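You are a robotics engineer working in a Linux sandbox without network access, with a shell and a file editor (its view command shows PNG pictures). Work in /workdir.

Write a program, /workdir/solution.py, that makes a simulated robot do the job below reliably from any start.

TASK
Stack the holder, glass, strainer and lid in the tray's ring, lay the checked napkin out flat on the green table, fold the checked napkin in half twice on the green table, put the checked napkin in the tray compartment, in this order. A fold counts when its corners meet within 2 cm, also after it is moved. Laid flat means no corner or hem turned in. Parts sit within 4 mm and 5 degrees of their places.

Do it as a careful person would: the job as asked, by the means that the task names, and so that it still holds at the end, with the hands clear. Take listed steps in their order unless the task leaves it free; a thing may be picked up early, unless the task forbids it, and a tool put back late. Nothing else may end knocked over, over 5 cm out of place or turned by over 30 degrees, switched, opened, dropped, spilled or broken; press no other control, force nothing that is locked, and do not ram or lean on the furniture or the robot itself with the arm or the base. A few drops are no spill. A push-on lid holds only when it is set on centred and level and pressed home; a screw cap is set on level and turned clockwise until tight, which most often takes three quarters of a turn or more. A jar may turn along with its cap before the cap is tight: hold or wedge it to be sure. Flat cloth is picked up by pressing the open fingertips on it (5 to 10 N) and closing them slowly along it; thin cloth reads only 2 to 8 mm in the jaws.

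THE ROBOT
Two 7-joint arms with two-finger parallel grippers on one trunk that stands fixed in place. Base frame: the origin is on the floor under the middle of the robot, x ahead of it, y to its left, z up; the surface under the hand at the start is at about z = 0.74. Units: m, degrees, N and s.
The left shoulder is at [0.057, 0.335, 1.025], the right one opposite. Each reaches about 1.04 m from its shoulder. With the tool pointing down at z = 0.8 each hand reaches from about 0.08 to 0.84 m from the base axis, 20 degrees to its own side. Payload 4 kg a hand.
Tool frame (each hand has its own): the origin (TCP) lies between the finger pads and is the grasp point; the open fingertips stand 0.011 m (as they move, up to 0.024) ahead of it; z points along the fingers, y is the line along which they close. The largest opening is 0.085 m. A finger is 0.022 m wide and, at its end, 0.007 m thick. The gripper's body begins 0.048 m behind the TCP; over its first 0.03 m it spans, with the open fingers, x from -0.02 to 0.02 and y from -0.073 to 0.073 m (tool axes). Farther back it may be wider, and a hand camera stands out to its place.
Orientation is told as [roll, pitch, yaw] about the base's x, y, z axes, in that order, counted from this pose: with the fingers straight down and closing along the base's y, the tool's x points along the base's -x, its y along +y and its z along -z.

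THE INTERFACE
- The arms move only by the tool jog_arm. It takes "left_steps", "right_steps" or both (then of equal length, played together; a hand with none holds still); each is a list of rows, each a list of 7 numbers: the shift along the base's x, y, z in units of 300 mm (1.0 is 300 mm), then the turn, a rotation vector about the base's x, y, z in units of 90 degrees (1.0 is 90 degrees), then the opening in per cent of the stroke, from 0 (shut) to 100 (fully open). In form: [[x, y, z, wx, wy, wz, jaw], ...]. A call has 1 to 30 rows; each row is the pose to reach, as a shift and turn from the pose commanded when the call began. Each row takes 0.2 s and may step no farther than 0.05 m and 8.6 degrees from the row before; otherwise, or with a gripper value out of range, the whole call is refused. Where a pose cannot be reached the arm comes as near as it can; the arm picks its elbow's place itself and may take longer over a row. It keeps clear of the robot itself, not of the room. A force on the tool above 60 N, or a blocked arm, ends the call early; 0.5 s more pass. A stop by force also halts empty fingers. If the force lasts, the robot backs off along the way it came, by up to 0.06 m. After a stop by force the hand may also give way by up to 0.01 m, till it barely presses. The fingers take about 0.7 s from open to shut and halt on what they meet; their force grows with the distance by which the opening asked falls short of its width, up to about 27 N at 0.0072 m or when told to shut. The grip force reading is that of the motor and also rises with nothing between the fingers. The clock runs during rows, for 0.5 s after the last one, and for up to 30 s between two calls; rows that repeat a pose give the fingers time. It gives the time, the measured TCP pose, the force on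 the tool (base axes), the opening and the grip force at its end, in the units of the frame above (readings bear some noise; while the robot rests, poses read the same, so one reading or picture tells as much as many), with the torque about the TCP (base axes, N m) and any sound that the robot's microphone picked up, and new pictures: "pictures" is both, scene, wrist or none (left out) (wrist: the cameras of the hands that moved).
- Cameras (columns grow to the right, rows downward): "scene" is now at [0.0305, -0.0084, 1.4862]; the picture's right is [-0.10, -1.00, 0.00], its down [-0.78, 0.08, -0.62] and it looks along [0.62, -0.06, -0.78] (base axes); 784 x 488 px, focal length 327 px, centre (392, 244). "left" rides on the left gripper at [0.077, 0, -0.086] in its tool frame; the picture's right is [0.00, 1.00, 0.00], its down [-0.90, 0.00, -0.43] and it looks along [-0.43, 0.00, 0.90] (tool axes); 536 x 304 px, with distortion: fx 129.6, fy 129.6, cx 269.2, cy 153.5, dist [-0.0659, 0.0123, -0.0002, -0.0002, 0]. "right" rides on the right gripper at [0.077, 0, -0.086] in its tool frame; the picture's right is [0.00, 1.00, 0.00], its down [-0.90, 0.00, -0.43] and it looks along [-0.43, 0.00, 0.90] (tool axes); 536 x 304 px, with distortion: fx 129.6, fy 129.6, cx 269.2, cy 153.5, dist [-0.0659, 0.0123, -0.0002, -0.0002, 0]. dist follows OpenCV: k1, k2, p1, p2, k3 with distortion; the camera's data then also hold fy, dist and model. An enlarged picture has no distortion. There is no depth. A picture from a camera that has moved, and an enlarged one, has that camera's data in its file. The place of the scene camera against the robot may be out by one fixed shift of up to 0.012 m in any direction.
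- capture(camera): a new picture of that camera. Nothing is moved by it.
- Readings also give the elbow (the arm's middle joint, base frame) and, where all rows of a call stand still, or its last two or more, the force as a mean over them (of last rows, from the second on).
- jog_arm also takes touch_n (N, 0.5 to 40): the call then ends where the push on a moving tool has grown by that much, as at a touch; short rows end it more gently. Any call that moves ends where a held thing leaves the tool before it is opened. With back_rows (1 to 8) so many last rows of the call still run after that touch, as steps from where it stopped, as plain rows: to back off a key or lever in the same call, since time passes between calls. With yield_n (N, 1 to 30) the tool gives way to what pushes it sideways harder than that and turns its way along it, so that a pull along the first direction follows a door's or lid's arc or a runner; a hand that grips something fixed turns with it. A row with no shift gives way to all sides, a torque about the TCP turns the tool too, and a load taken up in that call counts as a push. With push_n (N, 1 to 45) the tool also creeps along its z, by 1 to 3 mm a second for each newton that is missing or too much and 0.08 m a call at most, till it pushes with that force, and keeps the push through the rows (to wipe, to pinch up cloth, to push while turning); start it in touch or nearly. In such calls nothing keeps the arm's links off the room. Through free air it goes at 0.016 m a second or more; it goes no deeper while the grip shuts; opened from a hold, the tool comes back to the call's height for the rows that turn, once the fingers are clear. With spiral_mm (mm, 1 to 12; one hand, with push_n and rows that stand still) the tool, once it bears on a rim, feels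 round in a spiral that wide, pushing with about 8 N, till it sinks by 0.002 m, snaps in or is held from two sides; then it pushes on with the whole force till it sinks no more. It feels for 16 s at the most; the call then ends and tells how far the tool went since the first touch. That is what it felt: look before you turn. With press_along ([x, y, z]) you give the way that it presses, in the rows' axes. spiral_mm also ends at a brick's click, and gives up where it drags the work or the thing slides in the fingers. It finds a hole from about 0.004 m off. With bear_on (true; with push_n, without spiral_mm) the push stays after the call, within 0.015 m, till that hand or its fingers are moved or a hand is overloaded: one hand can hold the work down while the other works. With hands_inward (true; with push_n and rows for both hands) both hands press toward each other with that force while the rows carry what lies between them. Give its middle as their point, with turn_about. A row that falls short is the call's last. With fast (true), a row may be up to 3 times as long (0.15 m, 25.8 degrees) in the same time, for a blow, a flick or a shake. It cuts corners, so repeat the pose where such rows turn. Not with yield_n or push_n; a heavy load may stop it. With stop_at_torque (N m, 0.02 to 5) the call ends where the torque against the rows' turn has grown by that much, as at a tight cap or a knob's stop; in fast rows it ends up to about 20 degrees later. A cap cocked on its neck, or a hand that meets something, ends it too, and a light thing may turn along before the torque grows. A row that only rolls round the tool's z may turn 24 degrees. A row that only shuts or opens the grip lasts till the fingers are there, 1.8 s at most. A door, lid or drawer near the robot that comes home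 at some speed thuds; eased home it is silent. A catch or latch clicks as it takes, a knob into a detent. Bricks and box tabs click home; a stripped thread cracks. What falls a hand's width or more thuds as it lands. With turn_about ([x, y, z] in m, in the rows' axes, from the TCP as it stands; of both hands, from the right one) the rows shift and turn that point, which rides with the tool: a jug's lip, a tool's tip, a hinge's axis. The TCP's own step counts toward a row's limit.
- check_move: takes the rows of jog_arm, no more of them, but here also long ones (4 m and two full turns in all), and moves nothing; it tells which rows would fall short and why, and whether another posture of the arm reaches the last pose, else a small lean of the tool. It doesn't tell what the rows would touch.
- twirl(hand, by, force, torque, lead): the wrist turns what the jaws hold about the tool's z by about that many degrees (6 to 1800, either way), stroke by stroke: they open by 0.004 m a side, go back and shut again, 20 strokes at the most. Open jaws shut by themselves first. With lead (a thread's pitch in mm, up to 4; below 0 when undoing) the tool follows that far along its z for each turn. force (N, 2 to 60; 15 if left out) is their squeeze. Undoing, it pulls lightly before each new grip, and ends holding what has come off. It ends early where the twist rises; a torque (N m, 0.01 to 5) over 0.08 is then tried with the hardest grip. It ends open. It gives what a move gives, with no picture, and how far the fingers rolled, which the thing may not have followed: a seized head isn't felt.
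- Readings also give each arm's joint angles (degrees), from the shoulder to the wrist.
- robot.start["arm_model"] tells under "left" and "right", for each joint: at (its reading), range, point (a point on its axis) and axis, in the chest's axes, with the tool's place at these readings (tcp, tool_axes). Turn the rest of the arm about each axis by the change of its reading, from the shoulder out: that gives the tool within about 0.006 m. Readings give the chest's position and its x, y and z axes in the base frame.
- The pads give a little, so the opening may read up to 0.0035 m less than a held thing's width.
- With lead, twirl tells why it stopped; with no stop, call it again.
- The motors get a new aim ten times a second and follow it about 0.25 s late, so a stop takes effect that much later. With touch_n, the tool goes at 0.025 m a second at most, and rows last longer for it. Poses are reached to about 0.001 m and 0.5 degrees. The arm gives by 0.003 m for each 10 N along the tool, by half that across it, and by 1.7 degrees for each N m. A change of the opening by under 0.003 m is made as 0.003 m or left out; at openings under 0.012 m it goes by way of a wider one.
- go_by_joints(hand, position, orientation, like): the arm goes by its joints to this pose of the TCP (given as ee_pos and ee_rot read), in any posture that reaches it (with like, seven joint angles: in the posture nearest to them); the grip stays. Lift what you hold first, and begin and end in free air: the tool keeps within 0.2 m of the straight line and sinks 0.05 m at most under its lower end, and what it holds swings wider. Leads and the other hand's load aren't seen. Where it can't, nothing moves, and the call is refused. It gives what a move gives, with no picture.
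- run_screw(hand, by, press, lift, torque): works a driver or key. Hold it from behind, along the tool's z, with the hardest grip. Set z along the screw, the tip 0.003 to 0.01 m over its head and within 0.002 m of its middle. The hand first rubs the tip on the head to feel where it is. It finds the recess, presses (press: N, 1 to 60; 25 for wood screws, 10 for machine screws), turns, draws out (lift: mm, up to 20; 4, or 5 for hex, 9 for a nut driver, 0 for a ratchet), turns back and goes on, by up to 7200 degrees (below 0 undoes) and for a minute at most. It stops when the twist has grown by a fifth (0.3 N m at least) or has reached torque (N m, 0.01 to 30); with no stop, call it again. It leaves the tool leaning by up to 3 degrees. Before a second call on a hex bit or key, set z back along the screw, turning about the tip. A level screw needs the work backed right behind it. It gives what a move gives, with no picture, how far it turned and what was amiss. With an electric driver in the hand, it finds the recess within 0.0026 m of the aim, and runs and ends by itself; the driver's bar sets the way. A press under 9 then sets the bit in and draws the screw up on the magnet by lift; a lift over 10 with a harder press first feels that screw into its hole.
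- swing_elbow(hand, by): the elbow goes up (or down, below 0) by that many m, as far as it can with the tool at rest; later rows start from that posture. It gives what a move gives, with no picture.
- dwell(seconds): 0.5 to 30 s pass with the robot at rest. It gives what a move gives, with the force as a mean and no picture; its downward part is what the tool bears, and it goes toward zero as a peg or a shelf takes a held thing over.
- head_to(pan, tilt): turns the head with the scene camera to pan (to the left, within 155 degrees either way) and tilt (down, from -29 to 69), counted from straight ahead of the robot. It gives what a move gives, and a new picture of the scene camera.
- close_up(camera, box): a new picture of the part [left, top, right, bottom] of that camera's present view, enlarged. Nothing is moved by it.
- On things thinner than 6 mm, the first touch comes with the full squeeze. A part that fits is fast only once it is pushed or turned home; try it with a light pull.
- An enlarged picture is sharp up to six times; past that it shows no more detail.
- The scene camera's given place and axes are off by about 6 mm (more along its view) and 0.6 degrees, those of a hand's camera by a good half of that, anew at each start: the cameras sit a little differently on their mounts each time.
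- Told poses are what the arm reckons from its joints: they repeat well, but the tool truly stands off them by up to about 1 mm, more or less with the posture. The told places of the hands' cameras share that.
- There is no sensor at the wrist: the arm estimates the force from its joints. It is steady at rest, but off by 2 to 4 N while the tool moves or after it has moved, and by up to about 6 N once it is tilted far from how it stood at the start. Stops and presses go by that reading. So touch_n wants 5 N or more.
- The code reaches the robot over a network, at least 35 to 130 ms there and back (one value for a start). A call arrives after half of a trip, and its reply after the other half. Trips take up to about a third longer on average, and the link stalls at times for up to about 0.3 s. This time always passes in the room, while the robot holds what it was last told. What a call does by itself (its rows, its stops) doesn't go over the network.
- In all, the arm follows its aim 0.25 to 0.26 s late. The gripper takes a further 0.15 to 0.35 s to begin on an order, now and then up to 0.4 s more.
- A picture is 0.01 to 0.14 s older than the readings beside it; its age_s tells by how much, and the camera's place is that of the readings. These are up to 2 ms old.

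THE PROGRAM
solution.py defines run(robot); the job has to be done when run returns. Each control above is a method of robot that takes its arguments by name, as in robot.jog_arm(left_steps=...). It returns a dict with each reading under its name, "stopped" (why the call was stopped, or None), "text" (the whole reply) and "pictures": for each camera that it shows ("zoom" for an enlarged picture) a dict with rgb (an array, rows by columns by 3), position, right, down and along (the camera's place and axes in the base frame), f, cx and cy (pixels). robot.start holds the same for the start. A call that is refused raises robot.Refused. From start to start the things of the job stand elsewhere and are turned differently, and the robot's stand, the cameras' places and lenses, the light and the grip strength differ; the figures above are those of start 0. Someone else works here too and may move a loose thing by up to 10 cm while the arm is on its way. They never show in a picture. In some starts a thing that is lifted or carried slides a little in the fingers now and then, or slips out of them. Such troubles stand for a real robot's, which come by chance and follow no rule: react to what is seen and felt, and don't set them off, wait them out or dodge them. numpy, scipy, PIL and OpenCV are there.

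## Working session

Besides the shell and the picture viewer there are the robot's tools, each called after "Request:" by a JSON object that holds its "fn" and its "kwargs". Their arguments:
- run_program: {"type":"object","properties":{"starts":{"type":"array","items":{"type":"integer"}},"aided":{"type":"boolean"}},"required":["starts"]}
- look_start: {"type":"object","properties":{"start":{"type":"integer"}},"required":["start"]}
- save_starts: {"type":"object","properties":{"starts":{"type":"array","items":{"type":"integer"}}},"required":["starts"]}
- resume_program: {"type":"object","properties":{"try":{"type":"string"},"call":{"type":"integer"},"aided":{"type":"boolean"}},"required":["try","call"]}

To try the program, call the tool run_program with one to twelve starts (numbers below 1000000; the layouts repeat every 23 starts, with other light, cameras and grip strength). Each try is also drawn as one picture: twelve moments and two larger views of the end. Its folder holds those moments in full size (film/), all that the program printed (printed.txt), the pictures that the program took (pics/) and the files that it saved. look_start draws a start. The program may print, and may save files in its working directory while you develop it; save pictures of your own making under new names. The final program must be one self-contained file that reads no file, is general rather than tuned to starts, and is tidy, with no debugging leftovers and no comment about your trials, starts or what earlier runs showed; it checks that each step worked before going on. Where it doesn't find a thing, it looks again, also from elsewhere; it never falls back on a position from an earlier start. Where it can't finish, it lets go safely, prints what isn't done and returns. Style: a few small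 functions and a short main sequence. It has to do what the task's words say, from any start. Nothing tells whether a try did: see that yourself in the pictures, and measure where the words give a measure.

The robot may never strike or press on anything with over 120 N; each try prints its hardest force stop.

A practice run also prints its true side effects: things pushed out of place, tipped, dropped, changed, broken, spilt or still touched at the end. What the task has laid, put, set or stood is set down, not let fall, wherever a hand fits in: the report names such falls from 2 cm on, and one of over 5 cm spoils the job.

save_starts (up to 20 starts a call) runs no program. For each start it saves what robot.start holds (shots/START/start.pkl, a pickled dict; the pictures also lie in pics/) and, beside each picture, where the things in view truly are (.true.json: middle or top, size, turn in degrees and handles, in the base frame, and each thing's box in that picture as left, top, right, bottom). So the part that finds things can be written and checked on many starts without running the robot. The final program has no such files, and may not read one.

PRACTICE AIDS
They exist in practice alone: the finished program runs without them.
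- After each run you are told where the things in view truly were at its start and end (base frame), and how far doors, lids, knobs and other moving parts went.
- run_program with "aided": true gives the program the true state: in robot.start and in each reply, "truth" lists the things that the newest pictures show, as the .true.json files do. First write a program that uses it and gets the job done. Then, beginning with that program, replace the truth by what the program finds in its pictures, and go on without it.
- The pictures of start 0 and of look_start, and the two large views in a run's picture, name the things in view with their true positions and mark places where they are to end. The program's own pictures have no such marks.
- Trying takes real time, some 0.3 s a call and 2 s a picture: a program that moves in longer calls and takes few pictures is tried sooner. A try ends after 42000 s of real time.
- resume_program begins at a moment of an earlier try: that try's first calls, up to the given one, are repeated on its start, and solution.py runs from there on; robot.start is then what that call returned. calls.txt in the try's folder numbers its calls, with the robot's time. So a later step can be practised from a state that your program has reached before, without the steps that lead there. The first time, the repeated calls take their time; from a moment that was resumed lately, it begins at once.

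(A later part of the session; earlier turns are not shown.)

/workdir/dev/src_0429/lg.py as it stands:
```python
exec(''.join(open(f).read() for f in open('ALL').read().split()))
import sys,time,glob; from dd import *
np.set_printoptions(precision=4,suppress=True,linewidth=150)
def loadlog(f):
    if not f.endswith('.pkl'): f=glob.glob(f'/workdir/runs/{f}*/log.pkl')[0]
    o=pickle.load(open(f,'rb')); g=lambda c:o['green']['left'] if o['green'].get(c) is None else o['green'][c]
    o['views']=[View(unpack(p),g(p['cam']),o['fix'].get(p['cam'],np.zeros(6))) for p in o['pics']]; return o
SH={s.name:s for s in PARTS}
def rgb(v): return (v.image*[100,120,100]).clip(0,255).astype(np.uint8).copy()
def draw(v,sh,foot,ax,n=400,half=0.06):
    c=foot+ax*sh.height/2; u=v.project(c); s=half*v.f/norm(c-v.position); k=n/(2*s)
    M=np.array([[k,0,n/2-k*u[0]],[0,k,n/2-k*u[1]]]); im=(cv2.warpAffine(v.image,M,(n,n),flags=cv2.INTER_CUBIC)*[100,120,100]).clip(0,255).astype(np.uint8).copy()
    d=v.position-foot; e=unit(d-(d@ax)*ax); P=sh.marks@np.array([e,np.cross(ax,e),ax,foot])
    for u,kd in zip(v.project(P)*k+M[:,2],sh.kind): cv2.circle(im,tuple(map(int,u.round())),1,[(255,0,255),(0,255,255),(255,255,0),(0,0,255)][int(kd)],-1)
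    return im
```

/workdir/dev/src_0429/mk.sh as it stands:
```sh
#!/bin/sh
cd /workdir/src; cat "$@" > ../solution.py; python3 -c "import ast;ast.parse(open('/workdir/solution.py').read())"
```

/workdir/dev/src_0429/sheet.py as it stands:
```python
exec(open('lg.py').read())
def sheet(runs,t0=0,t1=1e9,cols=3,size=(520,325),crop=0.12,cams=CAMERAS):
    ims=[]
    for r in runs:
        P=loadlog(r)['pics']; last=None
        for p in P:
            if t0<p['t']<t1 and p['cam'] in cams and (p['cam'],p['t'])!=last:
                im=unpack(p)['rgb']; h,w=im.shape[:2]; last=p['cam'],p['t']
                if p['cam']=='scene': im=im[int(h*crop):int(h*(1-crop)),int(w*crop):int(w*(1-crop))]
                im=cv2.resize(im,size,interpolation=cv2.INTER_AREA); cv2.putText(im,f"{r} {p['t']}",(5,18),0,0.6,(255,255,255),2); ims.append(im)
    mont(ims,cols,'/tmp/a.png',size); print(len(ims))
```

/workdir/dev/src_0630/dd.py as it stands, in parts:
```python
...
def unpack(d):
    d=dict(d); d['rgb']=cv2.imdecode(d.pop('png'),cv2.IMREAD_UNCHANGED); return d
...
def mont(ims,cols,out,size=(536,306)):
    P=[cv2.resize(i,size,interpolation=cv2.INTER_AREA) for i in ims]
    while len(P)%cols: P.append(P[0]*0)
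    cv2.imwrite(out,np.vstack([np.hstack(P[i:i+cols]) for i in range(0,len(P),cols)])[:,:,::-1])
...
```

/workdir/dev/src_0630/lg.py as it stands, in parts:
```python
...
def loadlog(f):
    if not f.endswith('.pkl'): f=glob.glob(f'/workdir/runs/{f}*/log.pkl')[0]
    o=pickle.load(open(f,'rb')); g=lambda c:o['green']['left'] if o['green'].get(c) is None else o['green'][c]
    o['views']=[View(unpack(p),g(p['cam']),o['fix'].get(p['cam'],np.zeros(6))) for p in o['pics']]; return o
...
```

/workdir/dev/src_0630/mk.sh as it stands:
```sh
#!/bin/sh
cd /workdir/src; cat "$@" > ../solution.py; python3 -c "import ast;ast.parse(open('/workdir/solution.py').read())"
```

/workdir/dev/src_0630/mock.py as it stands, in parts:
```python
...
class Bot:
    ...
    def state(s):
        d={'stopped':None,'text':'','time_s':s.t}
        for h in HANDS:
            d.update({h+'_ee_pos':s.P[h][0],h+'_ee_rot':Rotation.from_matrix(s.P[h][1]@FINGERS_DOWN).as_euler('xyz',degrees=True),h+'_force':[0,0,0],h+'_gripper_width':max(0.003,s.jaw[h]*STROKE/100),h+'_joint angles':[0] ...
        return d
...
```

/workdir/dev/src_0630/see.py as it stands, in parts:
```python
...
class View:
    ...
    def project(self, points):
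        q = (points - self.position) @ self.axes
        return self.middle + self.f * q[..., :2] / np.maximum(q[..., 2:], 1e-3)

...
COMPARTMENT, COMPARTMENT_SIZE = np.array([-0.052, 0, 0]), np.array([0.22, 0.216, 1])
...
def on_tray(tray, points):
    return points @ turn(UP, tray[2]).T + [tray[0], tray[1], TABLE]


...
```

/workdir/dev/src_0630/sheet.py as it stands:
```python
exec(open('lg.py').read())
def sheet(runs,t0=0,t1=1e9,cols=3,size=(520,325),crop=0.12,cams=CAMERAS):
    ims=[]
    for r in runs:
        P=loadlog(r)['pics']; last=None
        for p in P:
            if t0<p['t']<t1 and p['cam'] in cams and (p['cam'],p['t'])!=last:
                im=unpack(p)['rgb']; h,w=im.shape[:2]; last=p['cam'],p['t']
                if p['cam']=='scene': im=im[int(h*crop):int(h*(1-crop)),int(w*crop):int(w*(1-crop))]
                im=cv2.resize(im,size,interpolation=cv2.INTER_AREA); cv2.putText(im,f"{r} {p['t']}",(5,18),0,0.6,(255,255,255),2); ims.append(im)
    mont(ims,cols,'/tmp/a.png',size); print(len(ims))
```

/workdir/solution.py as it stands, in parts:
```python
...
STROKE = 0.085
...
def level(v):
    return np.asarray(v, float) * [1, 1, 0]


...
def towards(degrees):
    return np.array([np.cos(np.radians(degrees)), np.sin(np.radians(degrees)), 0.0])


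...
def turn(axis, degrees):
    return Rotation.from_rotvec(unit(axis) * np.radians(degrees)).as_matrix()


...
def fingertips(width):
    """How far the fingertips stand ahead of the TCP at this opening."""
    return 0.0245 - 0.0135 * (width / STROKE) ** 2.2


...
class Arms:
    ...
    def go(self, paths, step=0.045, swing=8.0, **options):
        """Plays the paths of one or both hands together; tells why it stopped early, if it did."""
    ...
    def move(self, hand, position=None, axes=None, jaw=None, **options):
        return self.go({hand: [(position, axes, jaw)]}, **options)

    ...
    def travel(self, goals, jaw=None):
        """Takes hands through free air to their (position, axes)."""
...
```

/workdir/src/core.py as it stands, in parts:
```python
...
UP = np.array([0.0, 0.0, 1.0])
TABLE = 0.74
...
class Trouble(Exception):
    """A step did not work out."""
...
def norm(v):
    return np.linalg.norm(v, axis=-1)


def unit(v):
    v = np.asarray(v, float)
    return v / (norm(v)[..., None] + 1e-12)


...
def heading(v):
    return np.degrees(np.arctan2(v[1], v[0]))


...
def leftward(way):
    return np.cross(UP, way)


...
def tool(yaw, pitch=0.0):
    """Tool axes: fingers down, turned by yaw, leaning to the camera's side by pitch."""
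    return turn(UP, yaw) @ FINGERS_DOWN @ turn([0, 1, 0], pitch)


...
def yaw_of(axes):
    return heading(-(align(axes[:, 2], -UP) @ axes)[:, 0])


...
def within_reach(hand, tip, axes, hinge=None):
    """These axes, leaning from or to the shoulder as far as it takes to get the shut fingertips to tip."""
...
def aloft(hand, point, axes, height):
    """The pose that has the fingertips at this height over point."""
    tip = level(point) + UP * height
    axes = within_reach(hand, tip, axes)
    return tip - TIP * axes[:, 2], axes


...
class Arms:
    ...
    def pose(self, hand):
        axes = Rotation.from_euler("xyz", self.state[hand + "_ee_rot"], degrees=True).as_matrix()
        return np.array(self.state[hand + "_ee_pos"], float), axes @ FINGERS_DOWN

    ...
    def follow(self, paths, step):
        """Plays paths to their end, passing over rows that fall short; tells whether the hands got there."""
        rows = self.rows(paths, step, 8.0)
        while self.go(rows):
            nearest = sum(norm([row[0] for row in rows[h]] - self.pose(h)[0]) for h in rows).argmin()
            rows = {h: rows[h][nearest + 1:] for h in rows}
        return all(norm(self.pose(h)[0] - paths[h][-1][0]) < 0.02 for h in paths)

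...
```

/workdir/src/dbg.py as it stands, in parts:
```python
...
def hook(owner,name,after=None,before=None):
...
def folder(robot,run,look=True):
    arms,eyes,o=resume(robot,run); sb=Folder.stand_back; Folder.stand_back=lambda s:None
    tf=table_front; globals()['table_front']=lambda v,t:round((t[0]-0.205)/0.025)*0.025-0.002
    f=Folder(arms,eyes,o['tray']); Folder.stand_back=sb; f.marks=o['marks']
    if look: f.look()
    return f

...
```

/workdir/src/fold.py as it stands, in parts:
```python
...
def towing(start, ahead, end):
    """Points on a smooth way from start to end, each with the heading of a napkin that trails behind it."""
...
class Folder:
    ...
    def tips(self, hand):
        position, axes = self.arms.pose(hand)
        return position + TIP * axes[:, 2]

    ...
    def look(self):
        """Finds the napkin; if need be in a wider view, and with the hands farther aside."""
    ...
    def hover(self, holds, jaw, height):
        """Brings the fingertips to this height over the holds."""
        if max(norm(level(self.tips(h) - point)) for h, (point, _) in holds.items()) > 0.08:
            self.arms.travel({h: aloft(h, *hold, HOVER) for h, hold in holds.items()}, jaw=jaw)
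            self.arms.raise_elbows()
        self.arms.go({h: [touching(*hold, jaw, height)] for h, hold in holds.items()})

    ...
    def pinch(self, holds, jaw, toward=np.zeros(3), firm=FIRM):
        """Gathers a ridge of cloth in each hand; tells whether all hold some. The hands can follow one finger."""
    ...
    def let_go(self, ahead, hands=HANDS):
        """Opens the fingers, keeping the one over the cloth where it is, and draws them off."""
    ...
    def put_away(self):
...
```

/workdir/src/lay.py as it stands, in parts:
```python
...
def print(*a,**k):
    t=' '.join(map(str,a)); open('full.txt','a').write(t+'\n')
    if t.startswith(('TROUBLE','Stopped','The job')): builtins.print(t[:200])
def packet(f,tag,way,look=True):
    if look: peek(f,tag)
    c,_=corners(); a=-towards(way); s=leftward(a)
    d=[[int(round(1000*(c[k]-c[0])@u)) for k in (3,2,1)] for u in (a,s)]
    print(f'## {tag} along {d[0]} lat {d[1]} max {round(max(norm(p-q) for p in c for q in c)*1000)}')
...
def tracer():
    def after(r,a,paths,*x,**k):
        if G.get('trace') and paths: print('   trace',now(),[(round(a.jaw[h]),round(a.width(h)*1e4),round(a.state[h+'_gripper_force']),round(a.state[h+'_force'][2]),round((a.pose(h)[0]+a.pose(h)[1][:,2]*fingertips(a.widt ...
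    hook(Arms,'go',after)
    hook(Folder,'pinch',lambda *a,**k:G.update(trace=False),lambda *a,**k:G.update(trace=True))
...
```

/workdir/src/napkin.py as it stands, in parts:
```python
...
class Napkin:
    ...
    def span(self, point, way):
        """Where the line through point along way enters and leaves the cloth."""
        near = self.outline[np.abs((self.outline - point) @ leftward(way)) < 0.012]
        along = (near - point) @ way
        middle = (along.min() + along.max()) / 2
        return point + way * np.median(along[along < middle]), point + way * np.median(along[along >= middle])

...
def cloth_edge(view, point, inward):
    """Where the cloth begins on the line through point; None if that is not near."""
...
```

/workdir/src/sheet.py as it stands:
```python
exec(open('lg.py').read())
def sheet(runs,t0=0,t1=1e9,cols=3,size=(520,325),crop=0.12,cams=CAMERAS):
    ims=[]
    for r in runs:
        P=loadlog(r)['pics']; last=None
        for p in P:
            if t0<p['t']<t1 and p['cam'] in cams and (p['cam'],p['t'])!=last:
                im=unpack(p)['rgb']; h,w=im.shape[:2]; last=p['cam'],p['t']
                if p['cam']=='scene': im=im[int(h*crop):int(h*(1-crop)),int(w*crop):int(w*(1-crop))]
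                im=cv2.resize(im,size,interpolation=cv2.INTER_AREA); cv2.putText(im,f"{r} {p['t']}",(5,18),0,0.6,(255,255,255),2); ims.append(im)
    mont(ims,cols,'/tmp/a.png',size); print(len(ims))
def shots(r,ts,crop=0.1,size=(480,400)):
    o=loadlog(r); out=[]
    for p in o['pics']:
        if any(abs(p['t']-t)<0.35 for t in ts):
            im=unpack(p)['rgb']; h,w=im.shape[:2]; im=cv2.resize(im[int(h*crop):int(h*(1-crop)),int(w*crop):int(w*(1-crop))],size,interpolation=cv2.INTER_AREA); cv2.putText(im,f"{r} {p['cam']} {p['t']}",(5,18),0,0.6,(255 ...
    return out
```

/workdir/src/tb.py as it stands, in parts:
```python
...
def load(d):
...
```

View /tmp/a.png

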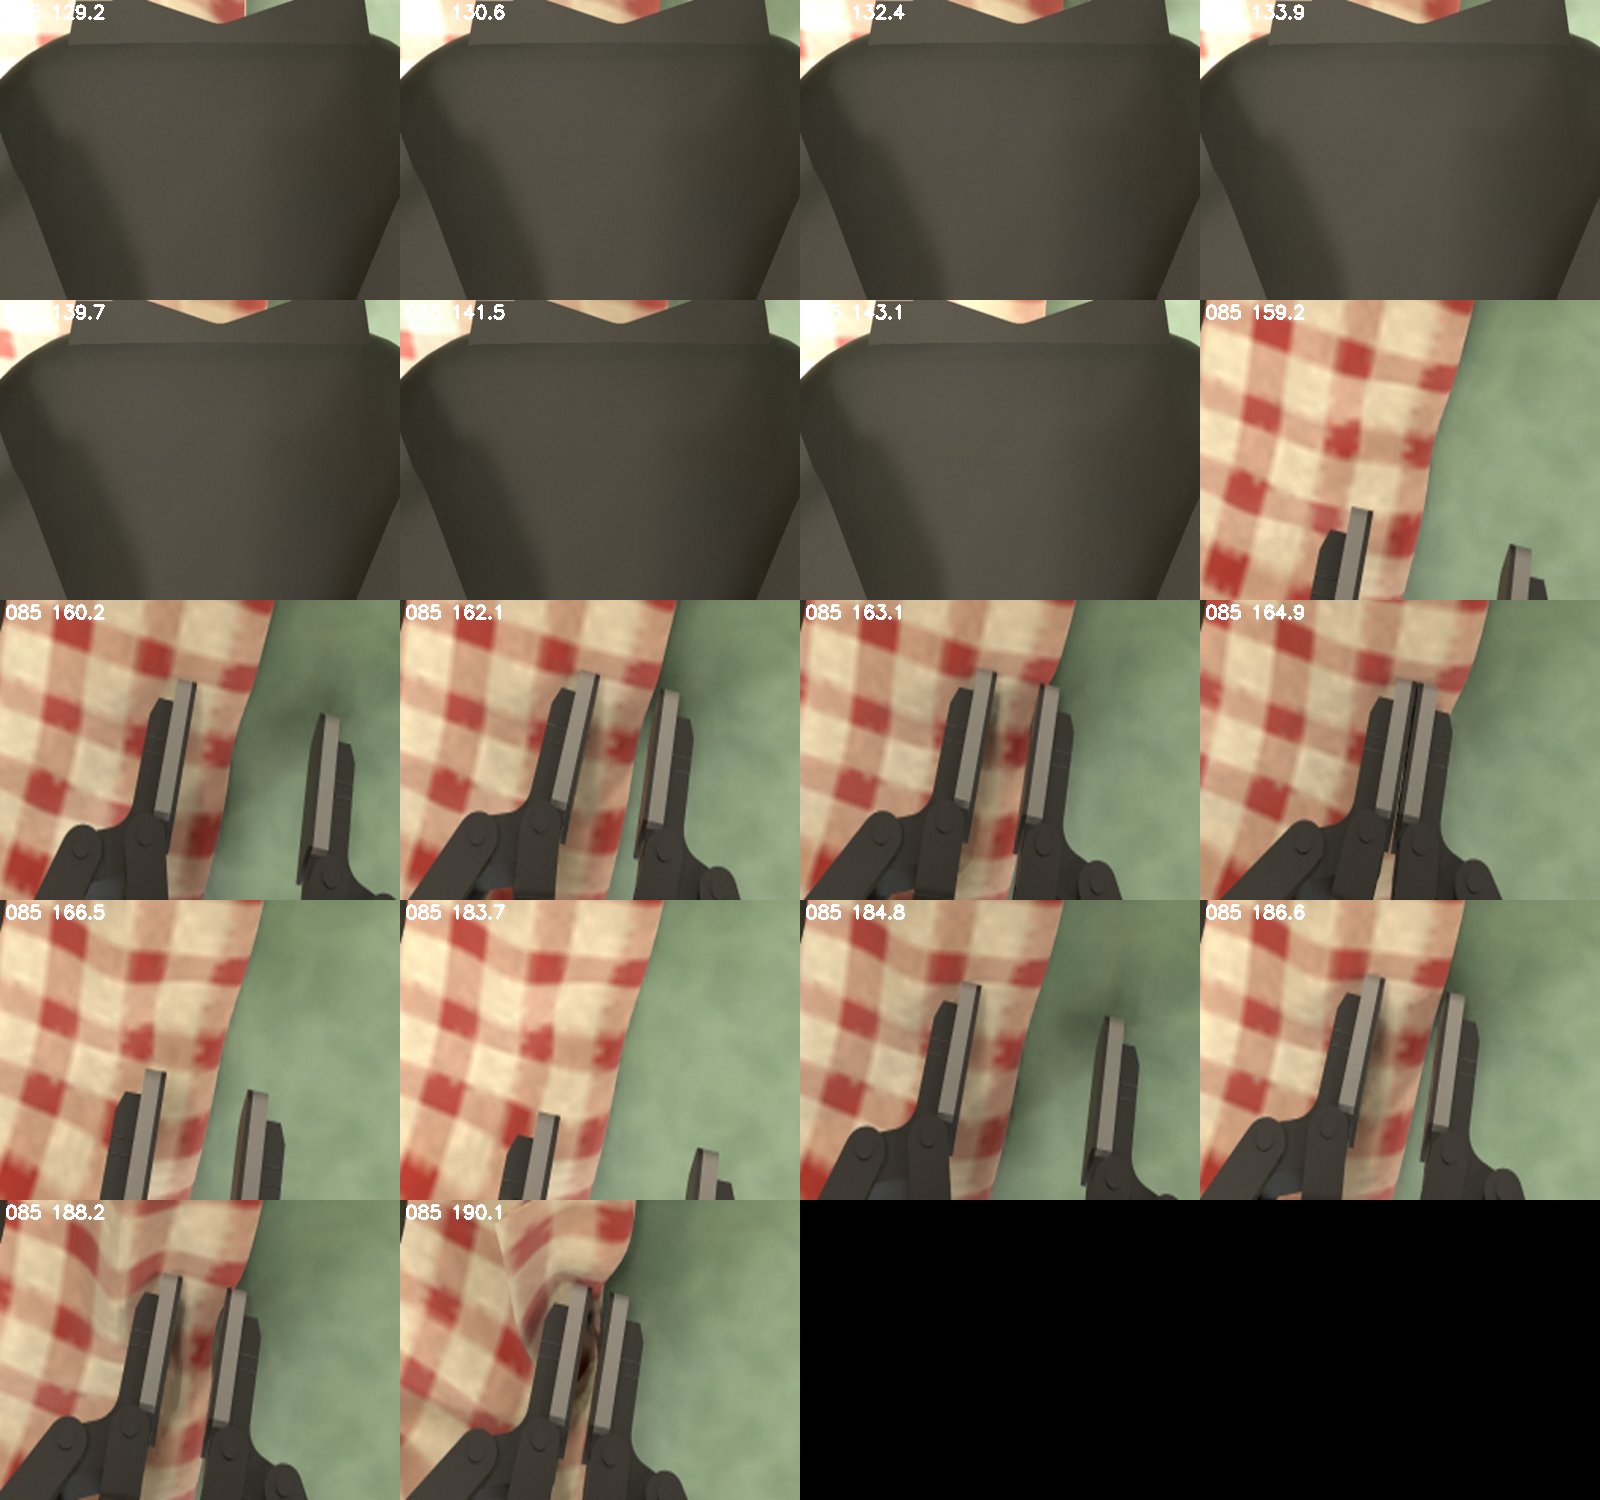

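```bash
cd /workdir/src; cat > xe.py <<'EOF'
def nip(f,ahead,jaw=42,depth=0.004,pitch=14,side=0.0):
    corners=f.napkin.corners
    ahead=max(-leftward(unit(np.roll(corners,-1,0)-corners)),key=lambda o:o@ahead)
    edge,axes=f.napkin.span(f.napkin.centre+side*leftward(ahead),ahead)[1],tool(heading(ahead),pitch)
    axes=within_reach('left',edge+0.04*UP,axes,leftward(ahead))
    f.hover({'left':(edge+0.035*ahead,axes)},jaw,0.81)
    edge=cloth_edge(f.eyes.look('left',edge,0.05),edge,-ahead)
    r=f.pinch({'left':(edge-depth*ahead,axes)},jaw,firm=0); f.eyes.look('left',f.tips('left'),0.05)
    return ahead
def tow2(self,ahead,lean=(14,20,28)):
    end = on_tray(self.tray, COMPARTMENT + [-0.018, 0.068, 0])
    places = [self.left - 0.12, self.left - 0.07, self.left - 0.03, self.left + 0.05, end[1] - 0.04, end[1]]
    path = []
    for k, (point, way) in enumerate(towing(self.tips("left"), ahead, end)):
        path.append(aloft("left", point, tool(way,np.interp(k,[0,2,9],lean)), TABLE + np.interp(point[1], places, [0.012, 0.04, 0.06, 0.06, 0.035, 0.018])))
    n=len(path)
    for part in (path[:n//2],path[n//2:]):
        if not self.arms.follow({"left": part}, 0.03): raise Trouble("the hand cannot draw the napkin all the way")
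        packet(self,'tow',yaw_of(self.arms.pose('left')[1]))
    self.let_go(np.zeros(3), ["left"])
def dev(robot):
    tracer(); f=folder(robot,'084_start198'); G['c']=corners()[0]; packet(f,'start',180,False)
    f.scoop=lambda a:(nip(f,a),packet(f,'scooped',180,False))[0]; f.tow=lambda a:tow2(f,a)
    try: f.put_away()
    finally: packet(f,'final',85,False)
EOF
./mk.sh $(cat ALL) dbg.py lay.py xe.py
```

```text
(no output)
```

Request:
{"fn": "resume_program", "kwargs": {"try": "084_start198", "call": 84, "aided": true}}

```text
start 198: the program ran to its end; ended at 147 s after 25 calls; force stops 0; side effects: none; picture: runs/086_start198/film.png
truly, at the start (base frame, m): glass holder middle [0.764, 0.26, 0.781], turned -87.0 degrees; tea glass middle [0.672, 0.261, 0.795], turned -87.0 degrees; tea strainer middle [0.589, 0.257, 0.783], turned -87.0 degrees; strainer lid middle [0.481, 0.268, 0.766], turned 101.0 degrees; checked napkin middle [0.684, -0.291, 0.752], its own corners [[0.587, -0.195, 0.741], [0.495, -0.349, 0.741], [0.787, -0.382, 0.741], [0.871, -0.226, 0.741]], 57% lying open; green table top [0.765, -0.04, 0.74], turned -90.0 degrees; tray compartment top [0.578, 0.045, 0.746], turned -90.0 degrees; tea tray middle [0.63, 0.045, 0.75], turned -90.0 degrees; narrow board middle [0.644, 0.259, 0.746], turned -87.0 degrees
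truly, at the end (base frame, m): glass holder middle [0.764, 0.26, 0.781], turned -87.0 degrees; tea glass middle [0.672, 0.261, 0.795], turned -87.0 degrees; tea strainer middle [0.589, 0.257, 0.783], turned -87.0 degrees; strainer lid middle [0.481, 0.268, 0.766], turned 101.0 degrees; checked napkin middle [0.553, 0.02, 0.751], its own corners [[0.471, -0.053, 0.747], [0.471, -0.013, 0.75], [0.484, -0.064, 0.749], [0.476, -0.065, 0.747]], 28% lying open; green table top [0.765, -0.04, 0.74], turned -90.0 degrees; tray compartment top [0.578, 0.045, 0.746], turned -90.0 degrees; narrow board middle [0.644, 0.259, 0.746], turned -87.0 degrees; tea tray middle [0.63, 0.045, 0.75], turned -90.0 degrees
TROUBLE the napkin does not lie folded in the compartment
```

```bash
cd /workdir/src; grep -vE 'true \[|seen|>> ' ../runs/086_start198/full.txt | sed 's/np.float64//g; s/, (30.*//' | cut -c1-150; python3 - <<'EOF'
exec(open('sheet.py').read())
sheet(['086'],cols=3,size=(520,330),crop=0.15)
EOF
```

```text
front 0.42300000000000004 left -0.07311656427065051
## start along [16, 15, 9] lat [8, 15, 2] max 21
   trace 124.5 [(42, 355, 0, 0, (48.7))
   trace 125.7 [(42, 355, 0, -1, (6.6))
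   trace 127.7 [(26, 211, 2, 7, (5.7))
   trace 129.1 [(18, 137, 2, 10, (5.2))
   trace 134.8 [(0, 29, 4, 6, (4.9))
134.8 pinch True [(0.0029, 4.0, 6.4)] drift [13.0]
      along [129.0, 125.0, 143.0, 143.0]
## scooped along [14, 14, -4] lat [7, 15, 1] max 23
## tow along [14, 14, -34] lat [5, 14, 5] max 48
## tow along [11, 9, -40] lat [6, 14, -4] max 52
## final along [12, 10, -40] lat [6, 14, -3] max 53
TROUBLE the napkin does not lie folded in the compartment
real 288.41153836250305
8
```

View /tmp/a.png

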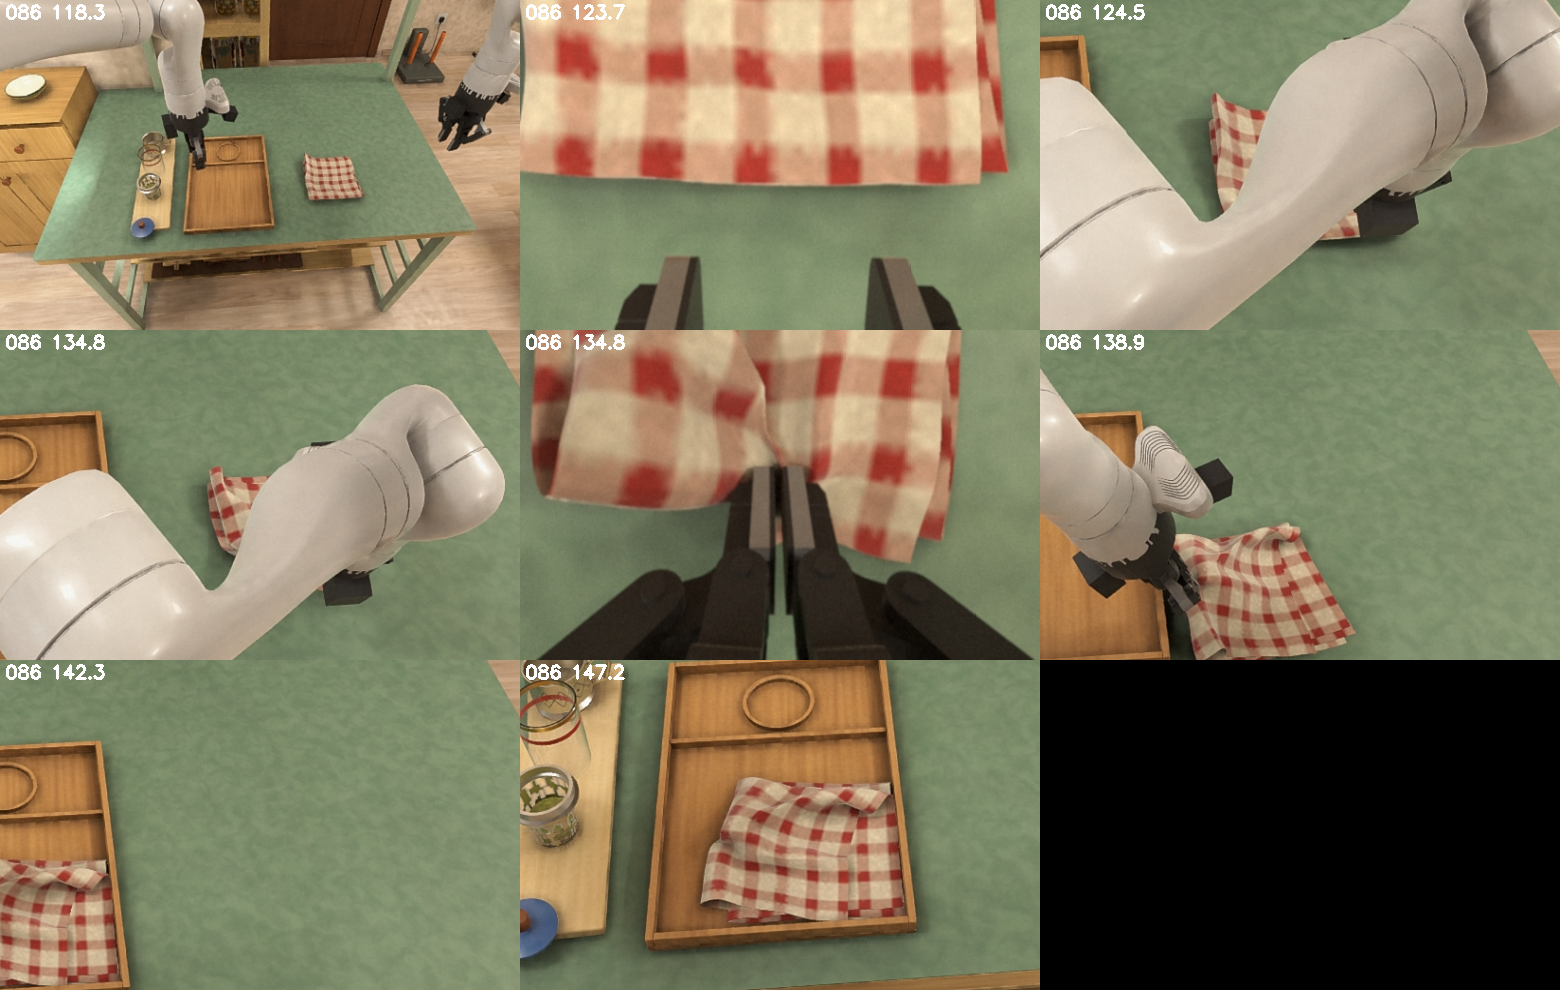

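```bash
cd /workdir/src; python3 - <<'EOF'
exec(open('sheet.py').read())
import re
ims=[]
for d in sorted(glob.glob('/workdir/runs/084*')):
    r=d.split('/')[-1]; o=loadlog(r); txt=open(d+'/full.txt').read(); t=float(re.search(r'([\d.]+) == fold_again',txt).group(1))
    k=[i for i,p in enumerate(o['pics']) if abs(p['t']-t)<0.3][-1]; p=o['pics'][k]; v=o['views'][k]
    c=np.array(p['truth']['checked napkin']['centre']); u=v.project(c); s=0.125*v.f/norm(c-v.position)
    im=unpack(p)['rgb']; M=np.array([[200/s,0,200-200/s*u[0]],[0,200/s,170-200/s*u[1]]]); im=cv2.warpAffine(im,M,(400,340),flags=cv2.INTER_CUBIC)
    cv2.putText(im,f"{r[9:]} {p['truth']['checked napkin']['top_z']}",(5,18),0,0.6,(255,255,255),2); ims.append(im)
mont(ims,4,'/tmp/a.png',(400,340))
EOF
```

```text
(no output)
```

View /tmp/a.png

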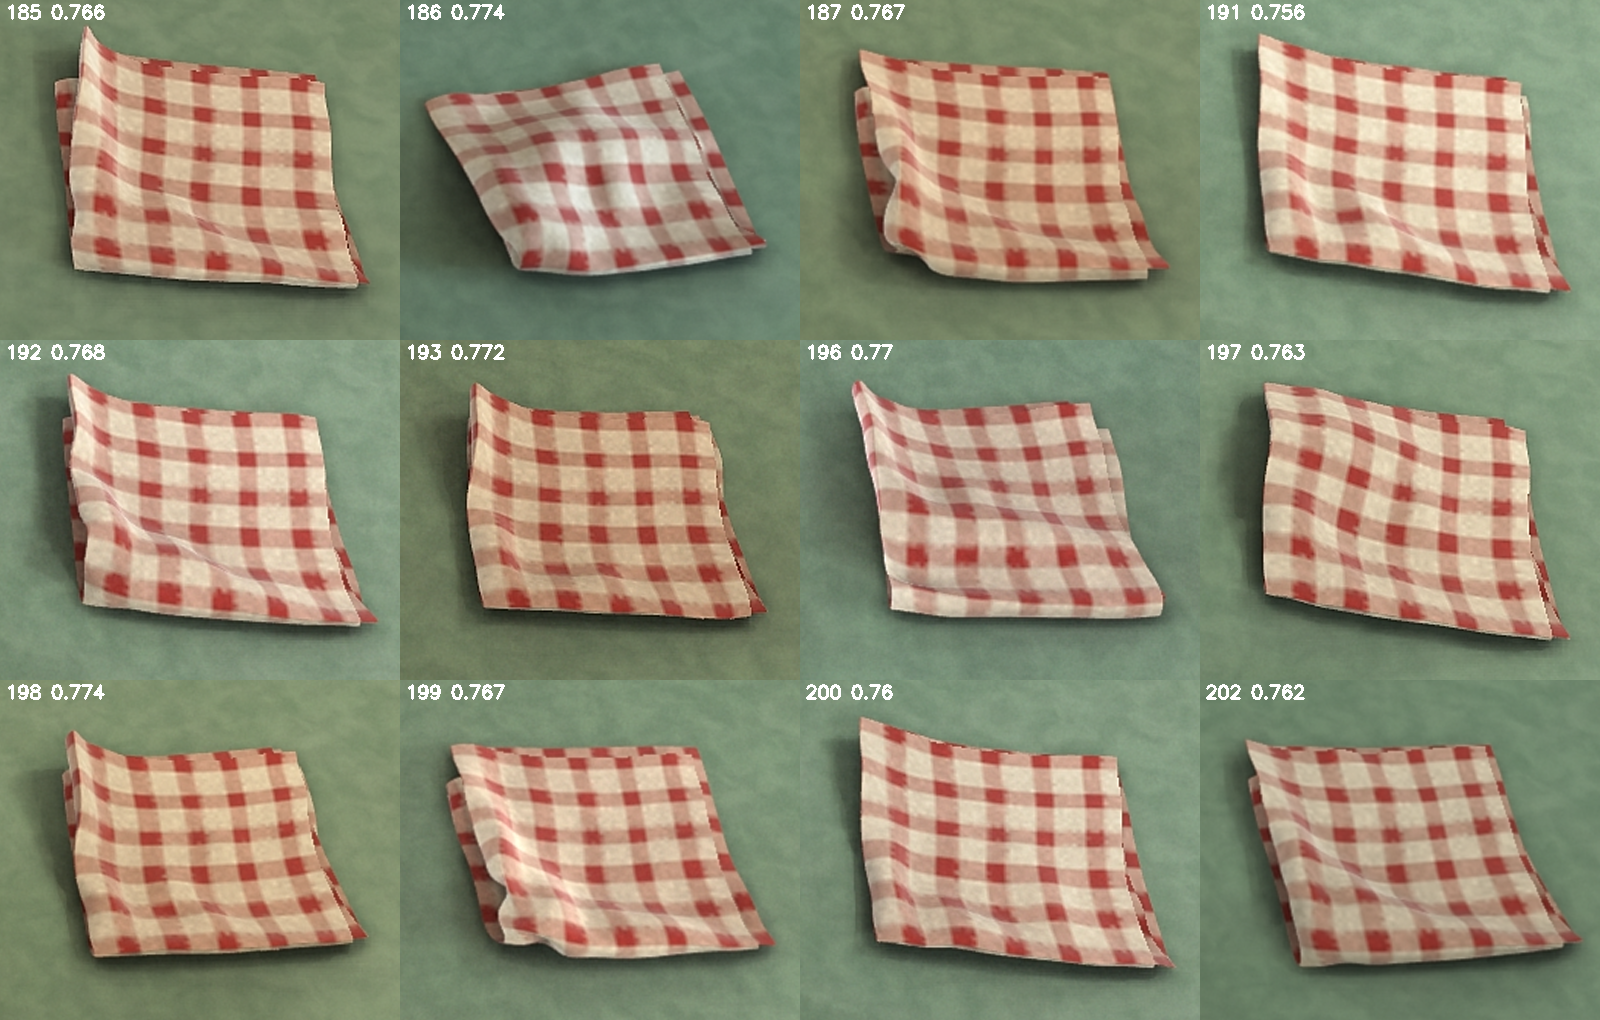

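```bash
cd /workdir/src; cat > xs.py <<'EOF'
def filming(f,edge):
    f.arms.travel({'right':(level(edge)+[0,-0.14,0.90],tool(-270,-50))},jaw=100); f.arms.move('right',level(edge)+[0,-0.14,0.805])
    def after(r,a,paths,*x,**k):
        if G.get('trace') and paths: f.eyes.look('right',level(edge)+[0.015,0,0.75],0.035); c,_=corners(); print('   c',None if c is None else np.round((c[[0,3,2,1],:2]-G['c'][[0,3,2,1],:2])*1000).astype(int).T.tolist())
    hook(Arms,'go',after)
def scoop2(f,ahead,stages,inside=0.018,force=8):
    """stages: lists of (inner finger shift, jaw, roll)"""
    A=f.arms; corners=f.napkin.corners
    ahead=max(-leftward(unit(np.roll(corners,-1,0)-corners)),key=lambda o:o@ahead)
    edge,axes=f.napkin.span(f.napkin.centre,ahead)[1],tool(heading(ahead)+90)
    axes=within_reach('left',edge+0.04*UP,axes,ahead)
    f.hover({'left':(edge,axes)},50,0.81); edge=cloth_edge(f.eyes.look('left',edge,0.05),edge,-ahead)
    def pose(inner,jaw,roll):
        x=turn(leftward(ahead),roll)@axes; w=jaw/100*STROKE; y=x[:,1]*np.sign(x[:,1]@ahead)
        return inner+y*w/2-x[:,2]*fingertips(w),x,jaw
    def inner():
        p,x=A.pose('left'); w=A.jaw['left']/100*STROKE; return p+x[:,2]*fingertips(w)-x[:,1]*np.sign(x[:,1]@ahead)*w/2
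    s0=stages[0][0]; at=level(edge)-inside*ahead; G['trace']=True
    A.go({'left':[pose(at+UP*0.775,*s0[1:])]}); off=max(0,A.state['left_force'][2])
    A.go({'left':[pose(at+UP*(TABLE+0.007),*s0[1:])]},step=0.021)
    for st in stages:
        z=inner()[2]
        A.go({'left':[pose(at+UP*z-ahead*s/1000+0.001*(k%2==0)*leftward(ahead),j,r) for k,(s,j,r) in enumerate(st)]},push_n=force+off,press_along=[0,0,-1])
    A.go({'left':[(A.pose('left')[0]+0.003*UP,),(None,None,0)]}); G['trace']=False
    return ahead
EOF
cat > xe.py <<'EOF'
def dev(robot):
    tracer(); f=folder(robot,'084_start198'); G['c']=corners()[0]; packet(f,'start',180,False)
    filming(f,f.napkin.span(f.napkin.centre,towards(180))[1])
    scoop2(f,towards(180),[[(0,34,0)]*2,[(3,34,0),(6,34,0)],[(9,34,0),(12,34,0)],[(12,26,0)]*2,[(12,18,0)]*2,[(12,10,0)]*2],0.02); packet(f,'scooped',180)
EOF
./mk.sh $(cat ALL) dbg.py lay.py xs.py xe.py; cd ..; python3 - <<'EOF'
import solution as s
a=s.towards(180); print((s.turn(s.leftward(a),5)@s.tool(270))[:,2])
EOF
```

```text
[ 0.0872 -0.     -0.9962]
```

Request:
{"fn": "resume_program", "kwargs": {"try": "084_start198", "call": 84, "aided": true}}

```text
start 198: the program ran to its end; ended at 141 s after 31 calls; force stops 0; side effects: tea napkin is still touched; picture: runs/087_start198/film.png
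truly, at the start (base frame, m): glass holder middle [0.764, 0.26, 0.781], turned -87.0 degrees; tea glass middle [0.672, 0.261, 0.795], turned -87.0 degrees; tea strainer middle [0.589, 0.257, 0.783], turned -87.0 degrees; strainer lid middle [0.481, 0.268, 0.766], turned 101.0 degrees; checked napkin middle [0.684, -0.291, 0.752], its own corners [[0.587, -0.195, 0.741], [0.495, -0.349, 0.741], [0.787, -0.382, 0.741], [0.871, -0.226, 0.741]], 57% lying open; green table top [0.765, -0.04, 0.74], turned -90.0 degrees; tray compartment top [0.578, 0.045, 0.746], turned -90.0 degrees; tea tray middle [0.63, 0.045, 0.75], turned -90.0 degrees; narrow board middle [0.644, 0.259, 0.746], turned -87.0 degrees
truly, at the end (base frame, m): glass holder middle [0.764, 0.26, 0.781], turned -87.0 degrees; tea glass middle [0.672, 0.261, 0.795], turned -87.0 degrees; tea strainer middle [0.589, 0.257, 0.783], turned -87.0 degrees; strainer lid middle [0.481, 0.268, 0.766], turned 101.0 degrees; checked napkin middle [0.625, -0.26, 0.744], its own corners [[0.689, -0.341, 0.741], [0.7, -0.339, 0.745], [0.705, -0.325, 0.743], [0.705, -0.332, 0.741]], 25% lying open; green table top [0.765, -0.04, 0.74], turned -90.0 degrees; tray compartment top [0.578, 0.045, 0.746], turned -90.0 degrees; tea tray middle [0.63, 0.045, 0.75], turned -90.0 degrees
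```

```bash
cd /workdir/src; cat > sc.sh <<'EOF'
#!/bin/sh
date; grep -vE 'true \[|seen|>> |^front' /workdir/runs/$1*/full.txt | sed 's/np.float64//g; s/, (\(100\|30\).*//' | cut -c1-150 | tr '\n' '|' | sed 's/|   c/ c/g' | tr '|' '\n'; cd /workdir/src; python3 - <<EOT
exec(open('sheet.py').read())
sheet(['$1'],cols=3,size=(500,260),cams=('right',))
EOT
EOF
chmod +x sc.sh; ./sc.sh 087
```

```text
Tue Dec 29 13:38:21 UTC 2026
## start along [16, 15, 9] lat [8, 15, 2] max 21
   trace 131.4 [(34, 283, 0, -2, (34.5)) c [[0, 0, 0, 0], [0, 0, 0, 0]]
   trace 132.4 [(34, 283, 0, 0, (6.9)) c [[0, 0, 0, 0], [0, 1, 0, 0]]
   trace 133.4 [(34, 288, 0, 4, (4.4)) c [[0, 0, 0, 0], [0, 1, 1, 0]]
   trace 134.4 [(34, 293, 0, 7, (3.9)) c [[1, 1, 1, 1], [0, 1, 0, 0]]
   trace 135.4 [(34, 295, 1, 7, (3.3)) c [[1, 1, 2, 2], [-1, 0, 0, -1]]
   trace 136.9 [(26, 223, 1, 8, (3.1)) c [[3, 3, 4, 4], [-1, 0, -1, -1]]
   trace 138.4 [(18, 137, 0, 8, (3.6)) c [[5, 6, 6, 6], [-2, -1, -1, -1]]
   trace 139.9 [(10, 76, 2, 9, (3.8)) c [[6, 7, 7, 8], [-1, -1, -1, -1]]
   trace 141.3 [(0, 36, 28, 6, (3.6)) c [[6, 6, 7, 8], [-1, 0, 0, -1]]
## scooped along [16, 16, 11] lat [9, 16, 2] max 23
real 158.00001764297485
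9
```

View /tmp/a.png

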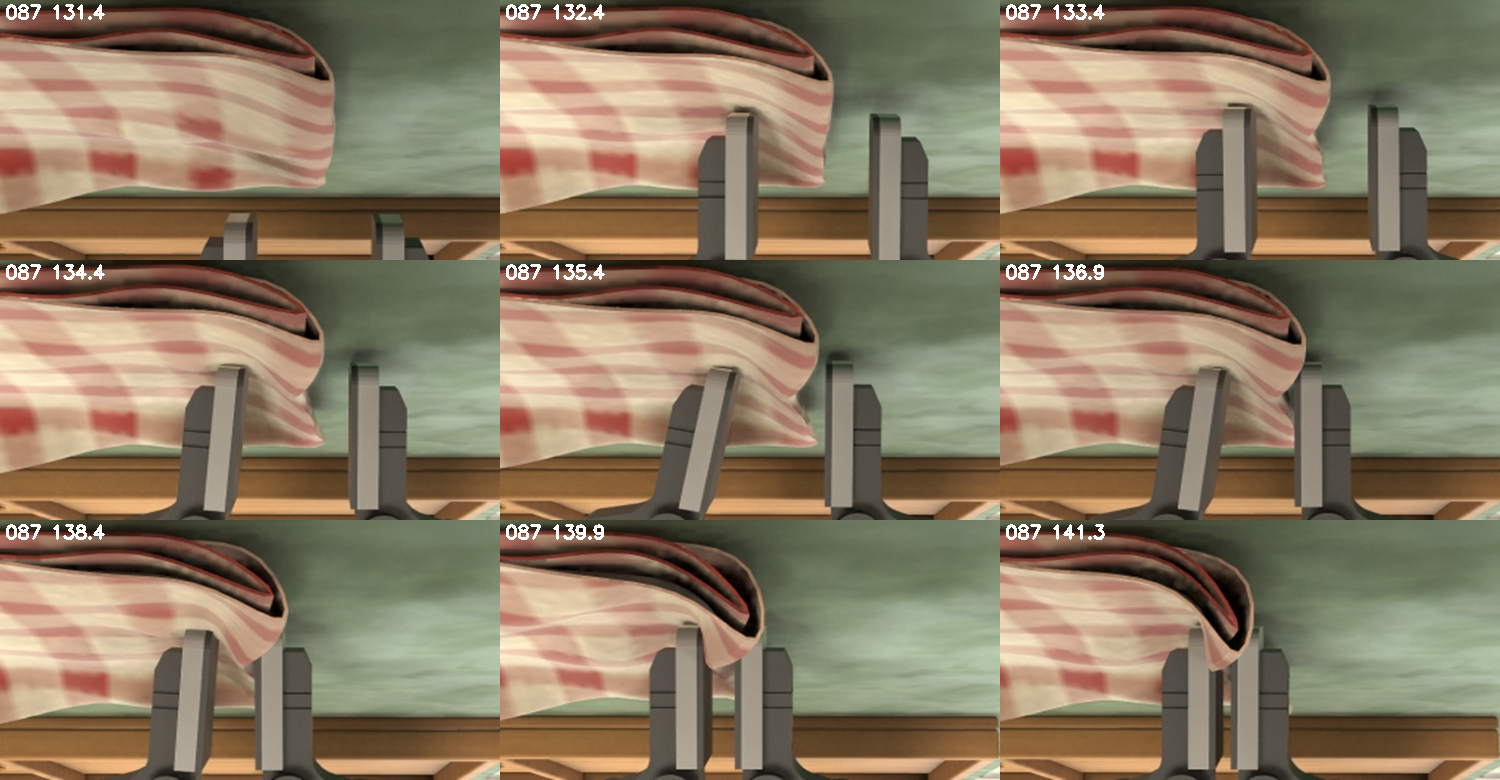

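```bash
cd /workdir/src; python3 - <<'EOF'
import glob,numpy as np
from tb import load
R=[]
for d in sorted(glob.glob('/workdir/runs/08[1-4]*')):
    o=load(d)
    if not o or o['w'][1]<28 or abs(o['f2'][2,1])>20: continue
    h=o['hang']; print(d[14:].replace('start',''),o['w'],o['g'],'pin',o['pin'][0]+o['pin'][1],'hang c1-c0',h[2],'c3-c0 z',h[0,2],'f2 c1-c0',o['f2'][2,:2],'c3-c0',o['f2'][0,0],'c2-c1',o['f2'][1,0])
EOF
```

```text
081_161 [29, 32] 29 pin -3.0 hang c1-c0 [20  3  3] c3-c0 z -3 f2 c1-c0 [5 2] c3-c0 3 c2-c1 1
081_164 [23, 52] 28 pin 3.0 hang c1-c0 [14 -1  0] c3-c0 z -6 f2 c1-c0 [ 7 -1] c3-c0 11 c2-c1 5
081_165 [24, 36] 37 pin -6.0 hang c1-c0 [28  0  6] c3-c0 z -2 f2 c1-c0 [3 3] c3-c0 4 c2-c1 1
081_166 [29, 32] 22 pin -3.0 hang c1-c0 [31  1  7] c3-c0 z -1 f2 c1-c0 [-1  4] c3-c0 2 c2-c1 6
081_167 [29, 36] 25 pin -9.0 hang c1-c0 [30 -1  5] c3-c0 z -3 f2 c1-c0 [6 1] c3-c0 6 c2-c1 1
081_168 [24, 36] 25 pin 1.0 hang c1-c0 [  6  15 -11] c3-c0 z -10 f2 c1-c0 [21 16] c3-c0 14 c2-c1 4
081_171 [38, 48] 6 pin 0.0 hang c1-c0 [17  0 -2] c3-c0 z -7 f2 c1-c0 [ 8 -1] c3-c0 12 c2-c1 4
081_172 [25, 32] 33 pin 0.0 hang c1-c0 [26 -1 -1] c3-c0 z -6 f2 c1-c0 [ 9 -1] c3-c0 11 c2-c1 4
082_164 [40, 32] 29 pin 6.0 hang c1-c0 [28  0  5] c3-c0 z -4 f2 c1-c0 [9 0] c3-c0 10 c2-c1 4
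082_173 [32, 53] 7 pin 2.0 hang c1-c0 [17  0 -1] c3-c0 z -6 f2 c1-c0 [6 0] c3-c0 9 c2-c1 3
083_163 [17, 53] 38 pin 1.0 hang c1-c0 [17  1 -5] c3-c0 z -9 f2 c1-c0 [8 1] c3-c0 12 c2-c1 2
083_164 [29, 36] 29 pin -1.0 hang c1-c0 [15  5  2] c3-c0 z -7 f2 c1-c0 [1 2] c3-c0 10 c2-c1 7
083_169 [24, 32] 42 pin -3.0 hang c1-c0 [32 -4  4] c3-c0 z -4 f2 c1-c0 [2 1] c3-c0 6 c2-c1 6
083_173 [24, 32] 38 pin -1.0 hang c1-c0 [27 -4  0] c3-c0 z -5 f2 c1-c0 [ 7 -2] c3-c0 6 c2-c1 0
083_175 [25, 36] 40 pin -6.0 hang c1-c0 [18 -4 -2] c3-c0 z -8 f2 c1-c0 [14 -4] c3-c0 16 c2-c1 7
083_176 [24, 48] 35 pin 0.0 hang c1-c0 [16 -1 -3] c3-c0 z -8 f2 c1-c0 [13  2] c3-c0 14 c2-c1 6
083_177 [24, 48] 33 pin 7.0 hang c1-c0 [15  3 -2] c3-c0 z -9 f2 c1-c0 [10  5] c3-c0 14 c2-c1 5
084_185 [27, 32] 22 pin -5.0 hang c1-c0 [18 -9  1] c3-c0 z -1 f2 c1-c0 [ 6 -9] c3-c0 6 c2-c1 5
084_186 [19, 31] 6 pin -6.0 hang c1-c0 [32 11 -2] c3-c0 z -3 f2 c1-c0 [ 9 12] c3-c0 5 c2-c1 -3
084_187 [24, 56] 35 pin -5.0 hang c1-c0 [27 -4 -4] c3-c0 z -11 f2 c1-c0 [10 -8] c3-c0 12 c2-c1 6
084_191 [39, 55] 6 pin -2.0 hang c1-c0 [20  0  4] c3-c0 z -5 f2 c1-c0 [6 4] c3-c0 10 c2-c1 4
084_192 [27, 46] 29 pin 8.0 hang c1-c0 [20  3 -2] c3-c0 z -5 f2 c1-c0 [ 9 -1] c3-c0 11 c2-c1 1
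084_193 [37, 28] 34 pin 2.0 hang c1-c0 [36  3  5] c3-c0 z -6 f2 c1-c0 [-1  0] c3-c0 7 c2-c1 8
084_196 [60, 44] 29 pin 6.0 hang c1-c0 [48 17  2] c3-c0 z 3 f2 c1-c0 [16 10] c3-c0 1 c2-c1 4
084_197 [27, 47] 22 pin 5.0 hang c1-c0 [15 -4  1] c3-c0 z -8 f2 c1-c0 [ 9 -1] c3-c0 12 c2-c1 6
084_198 [29, 43] 34 pin -1.0 hang c1-c0 [20  0 -1] c3-c0 z -10 f2 c1-c0 [9 2] c3-c0 16 c2-c1 6
084_200 [36, 32] 37 pin -4.0 hang c1-c0 [20 -1 -1] c3-c0 z -6 f2 c1-c0 [11  0] c3-c0 12 c2-c1 0
084_202 [28, 31] 28 pin -2.0 hang c1-c0 [19 -1  0] c3-c0 z -4 f2 c1-c0 [ 6 -3] c3-c0 7 c2-c1 3
```

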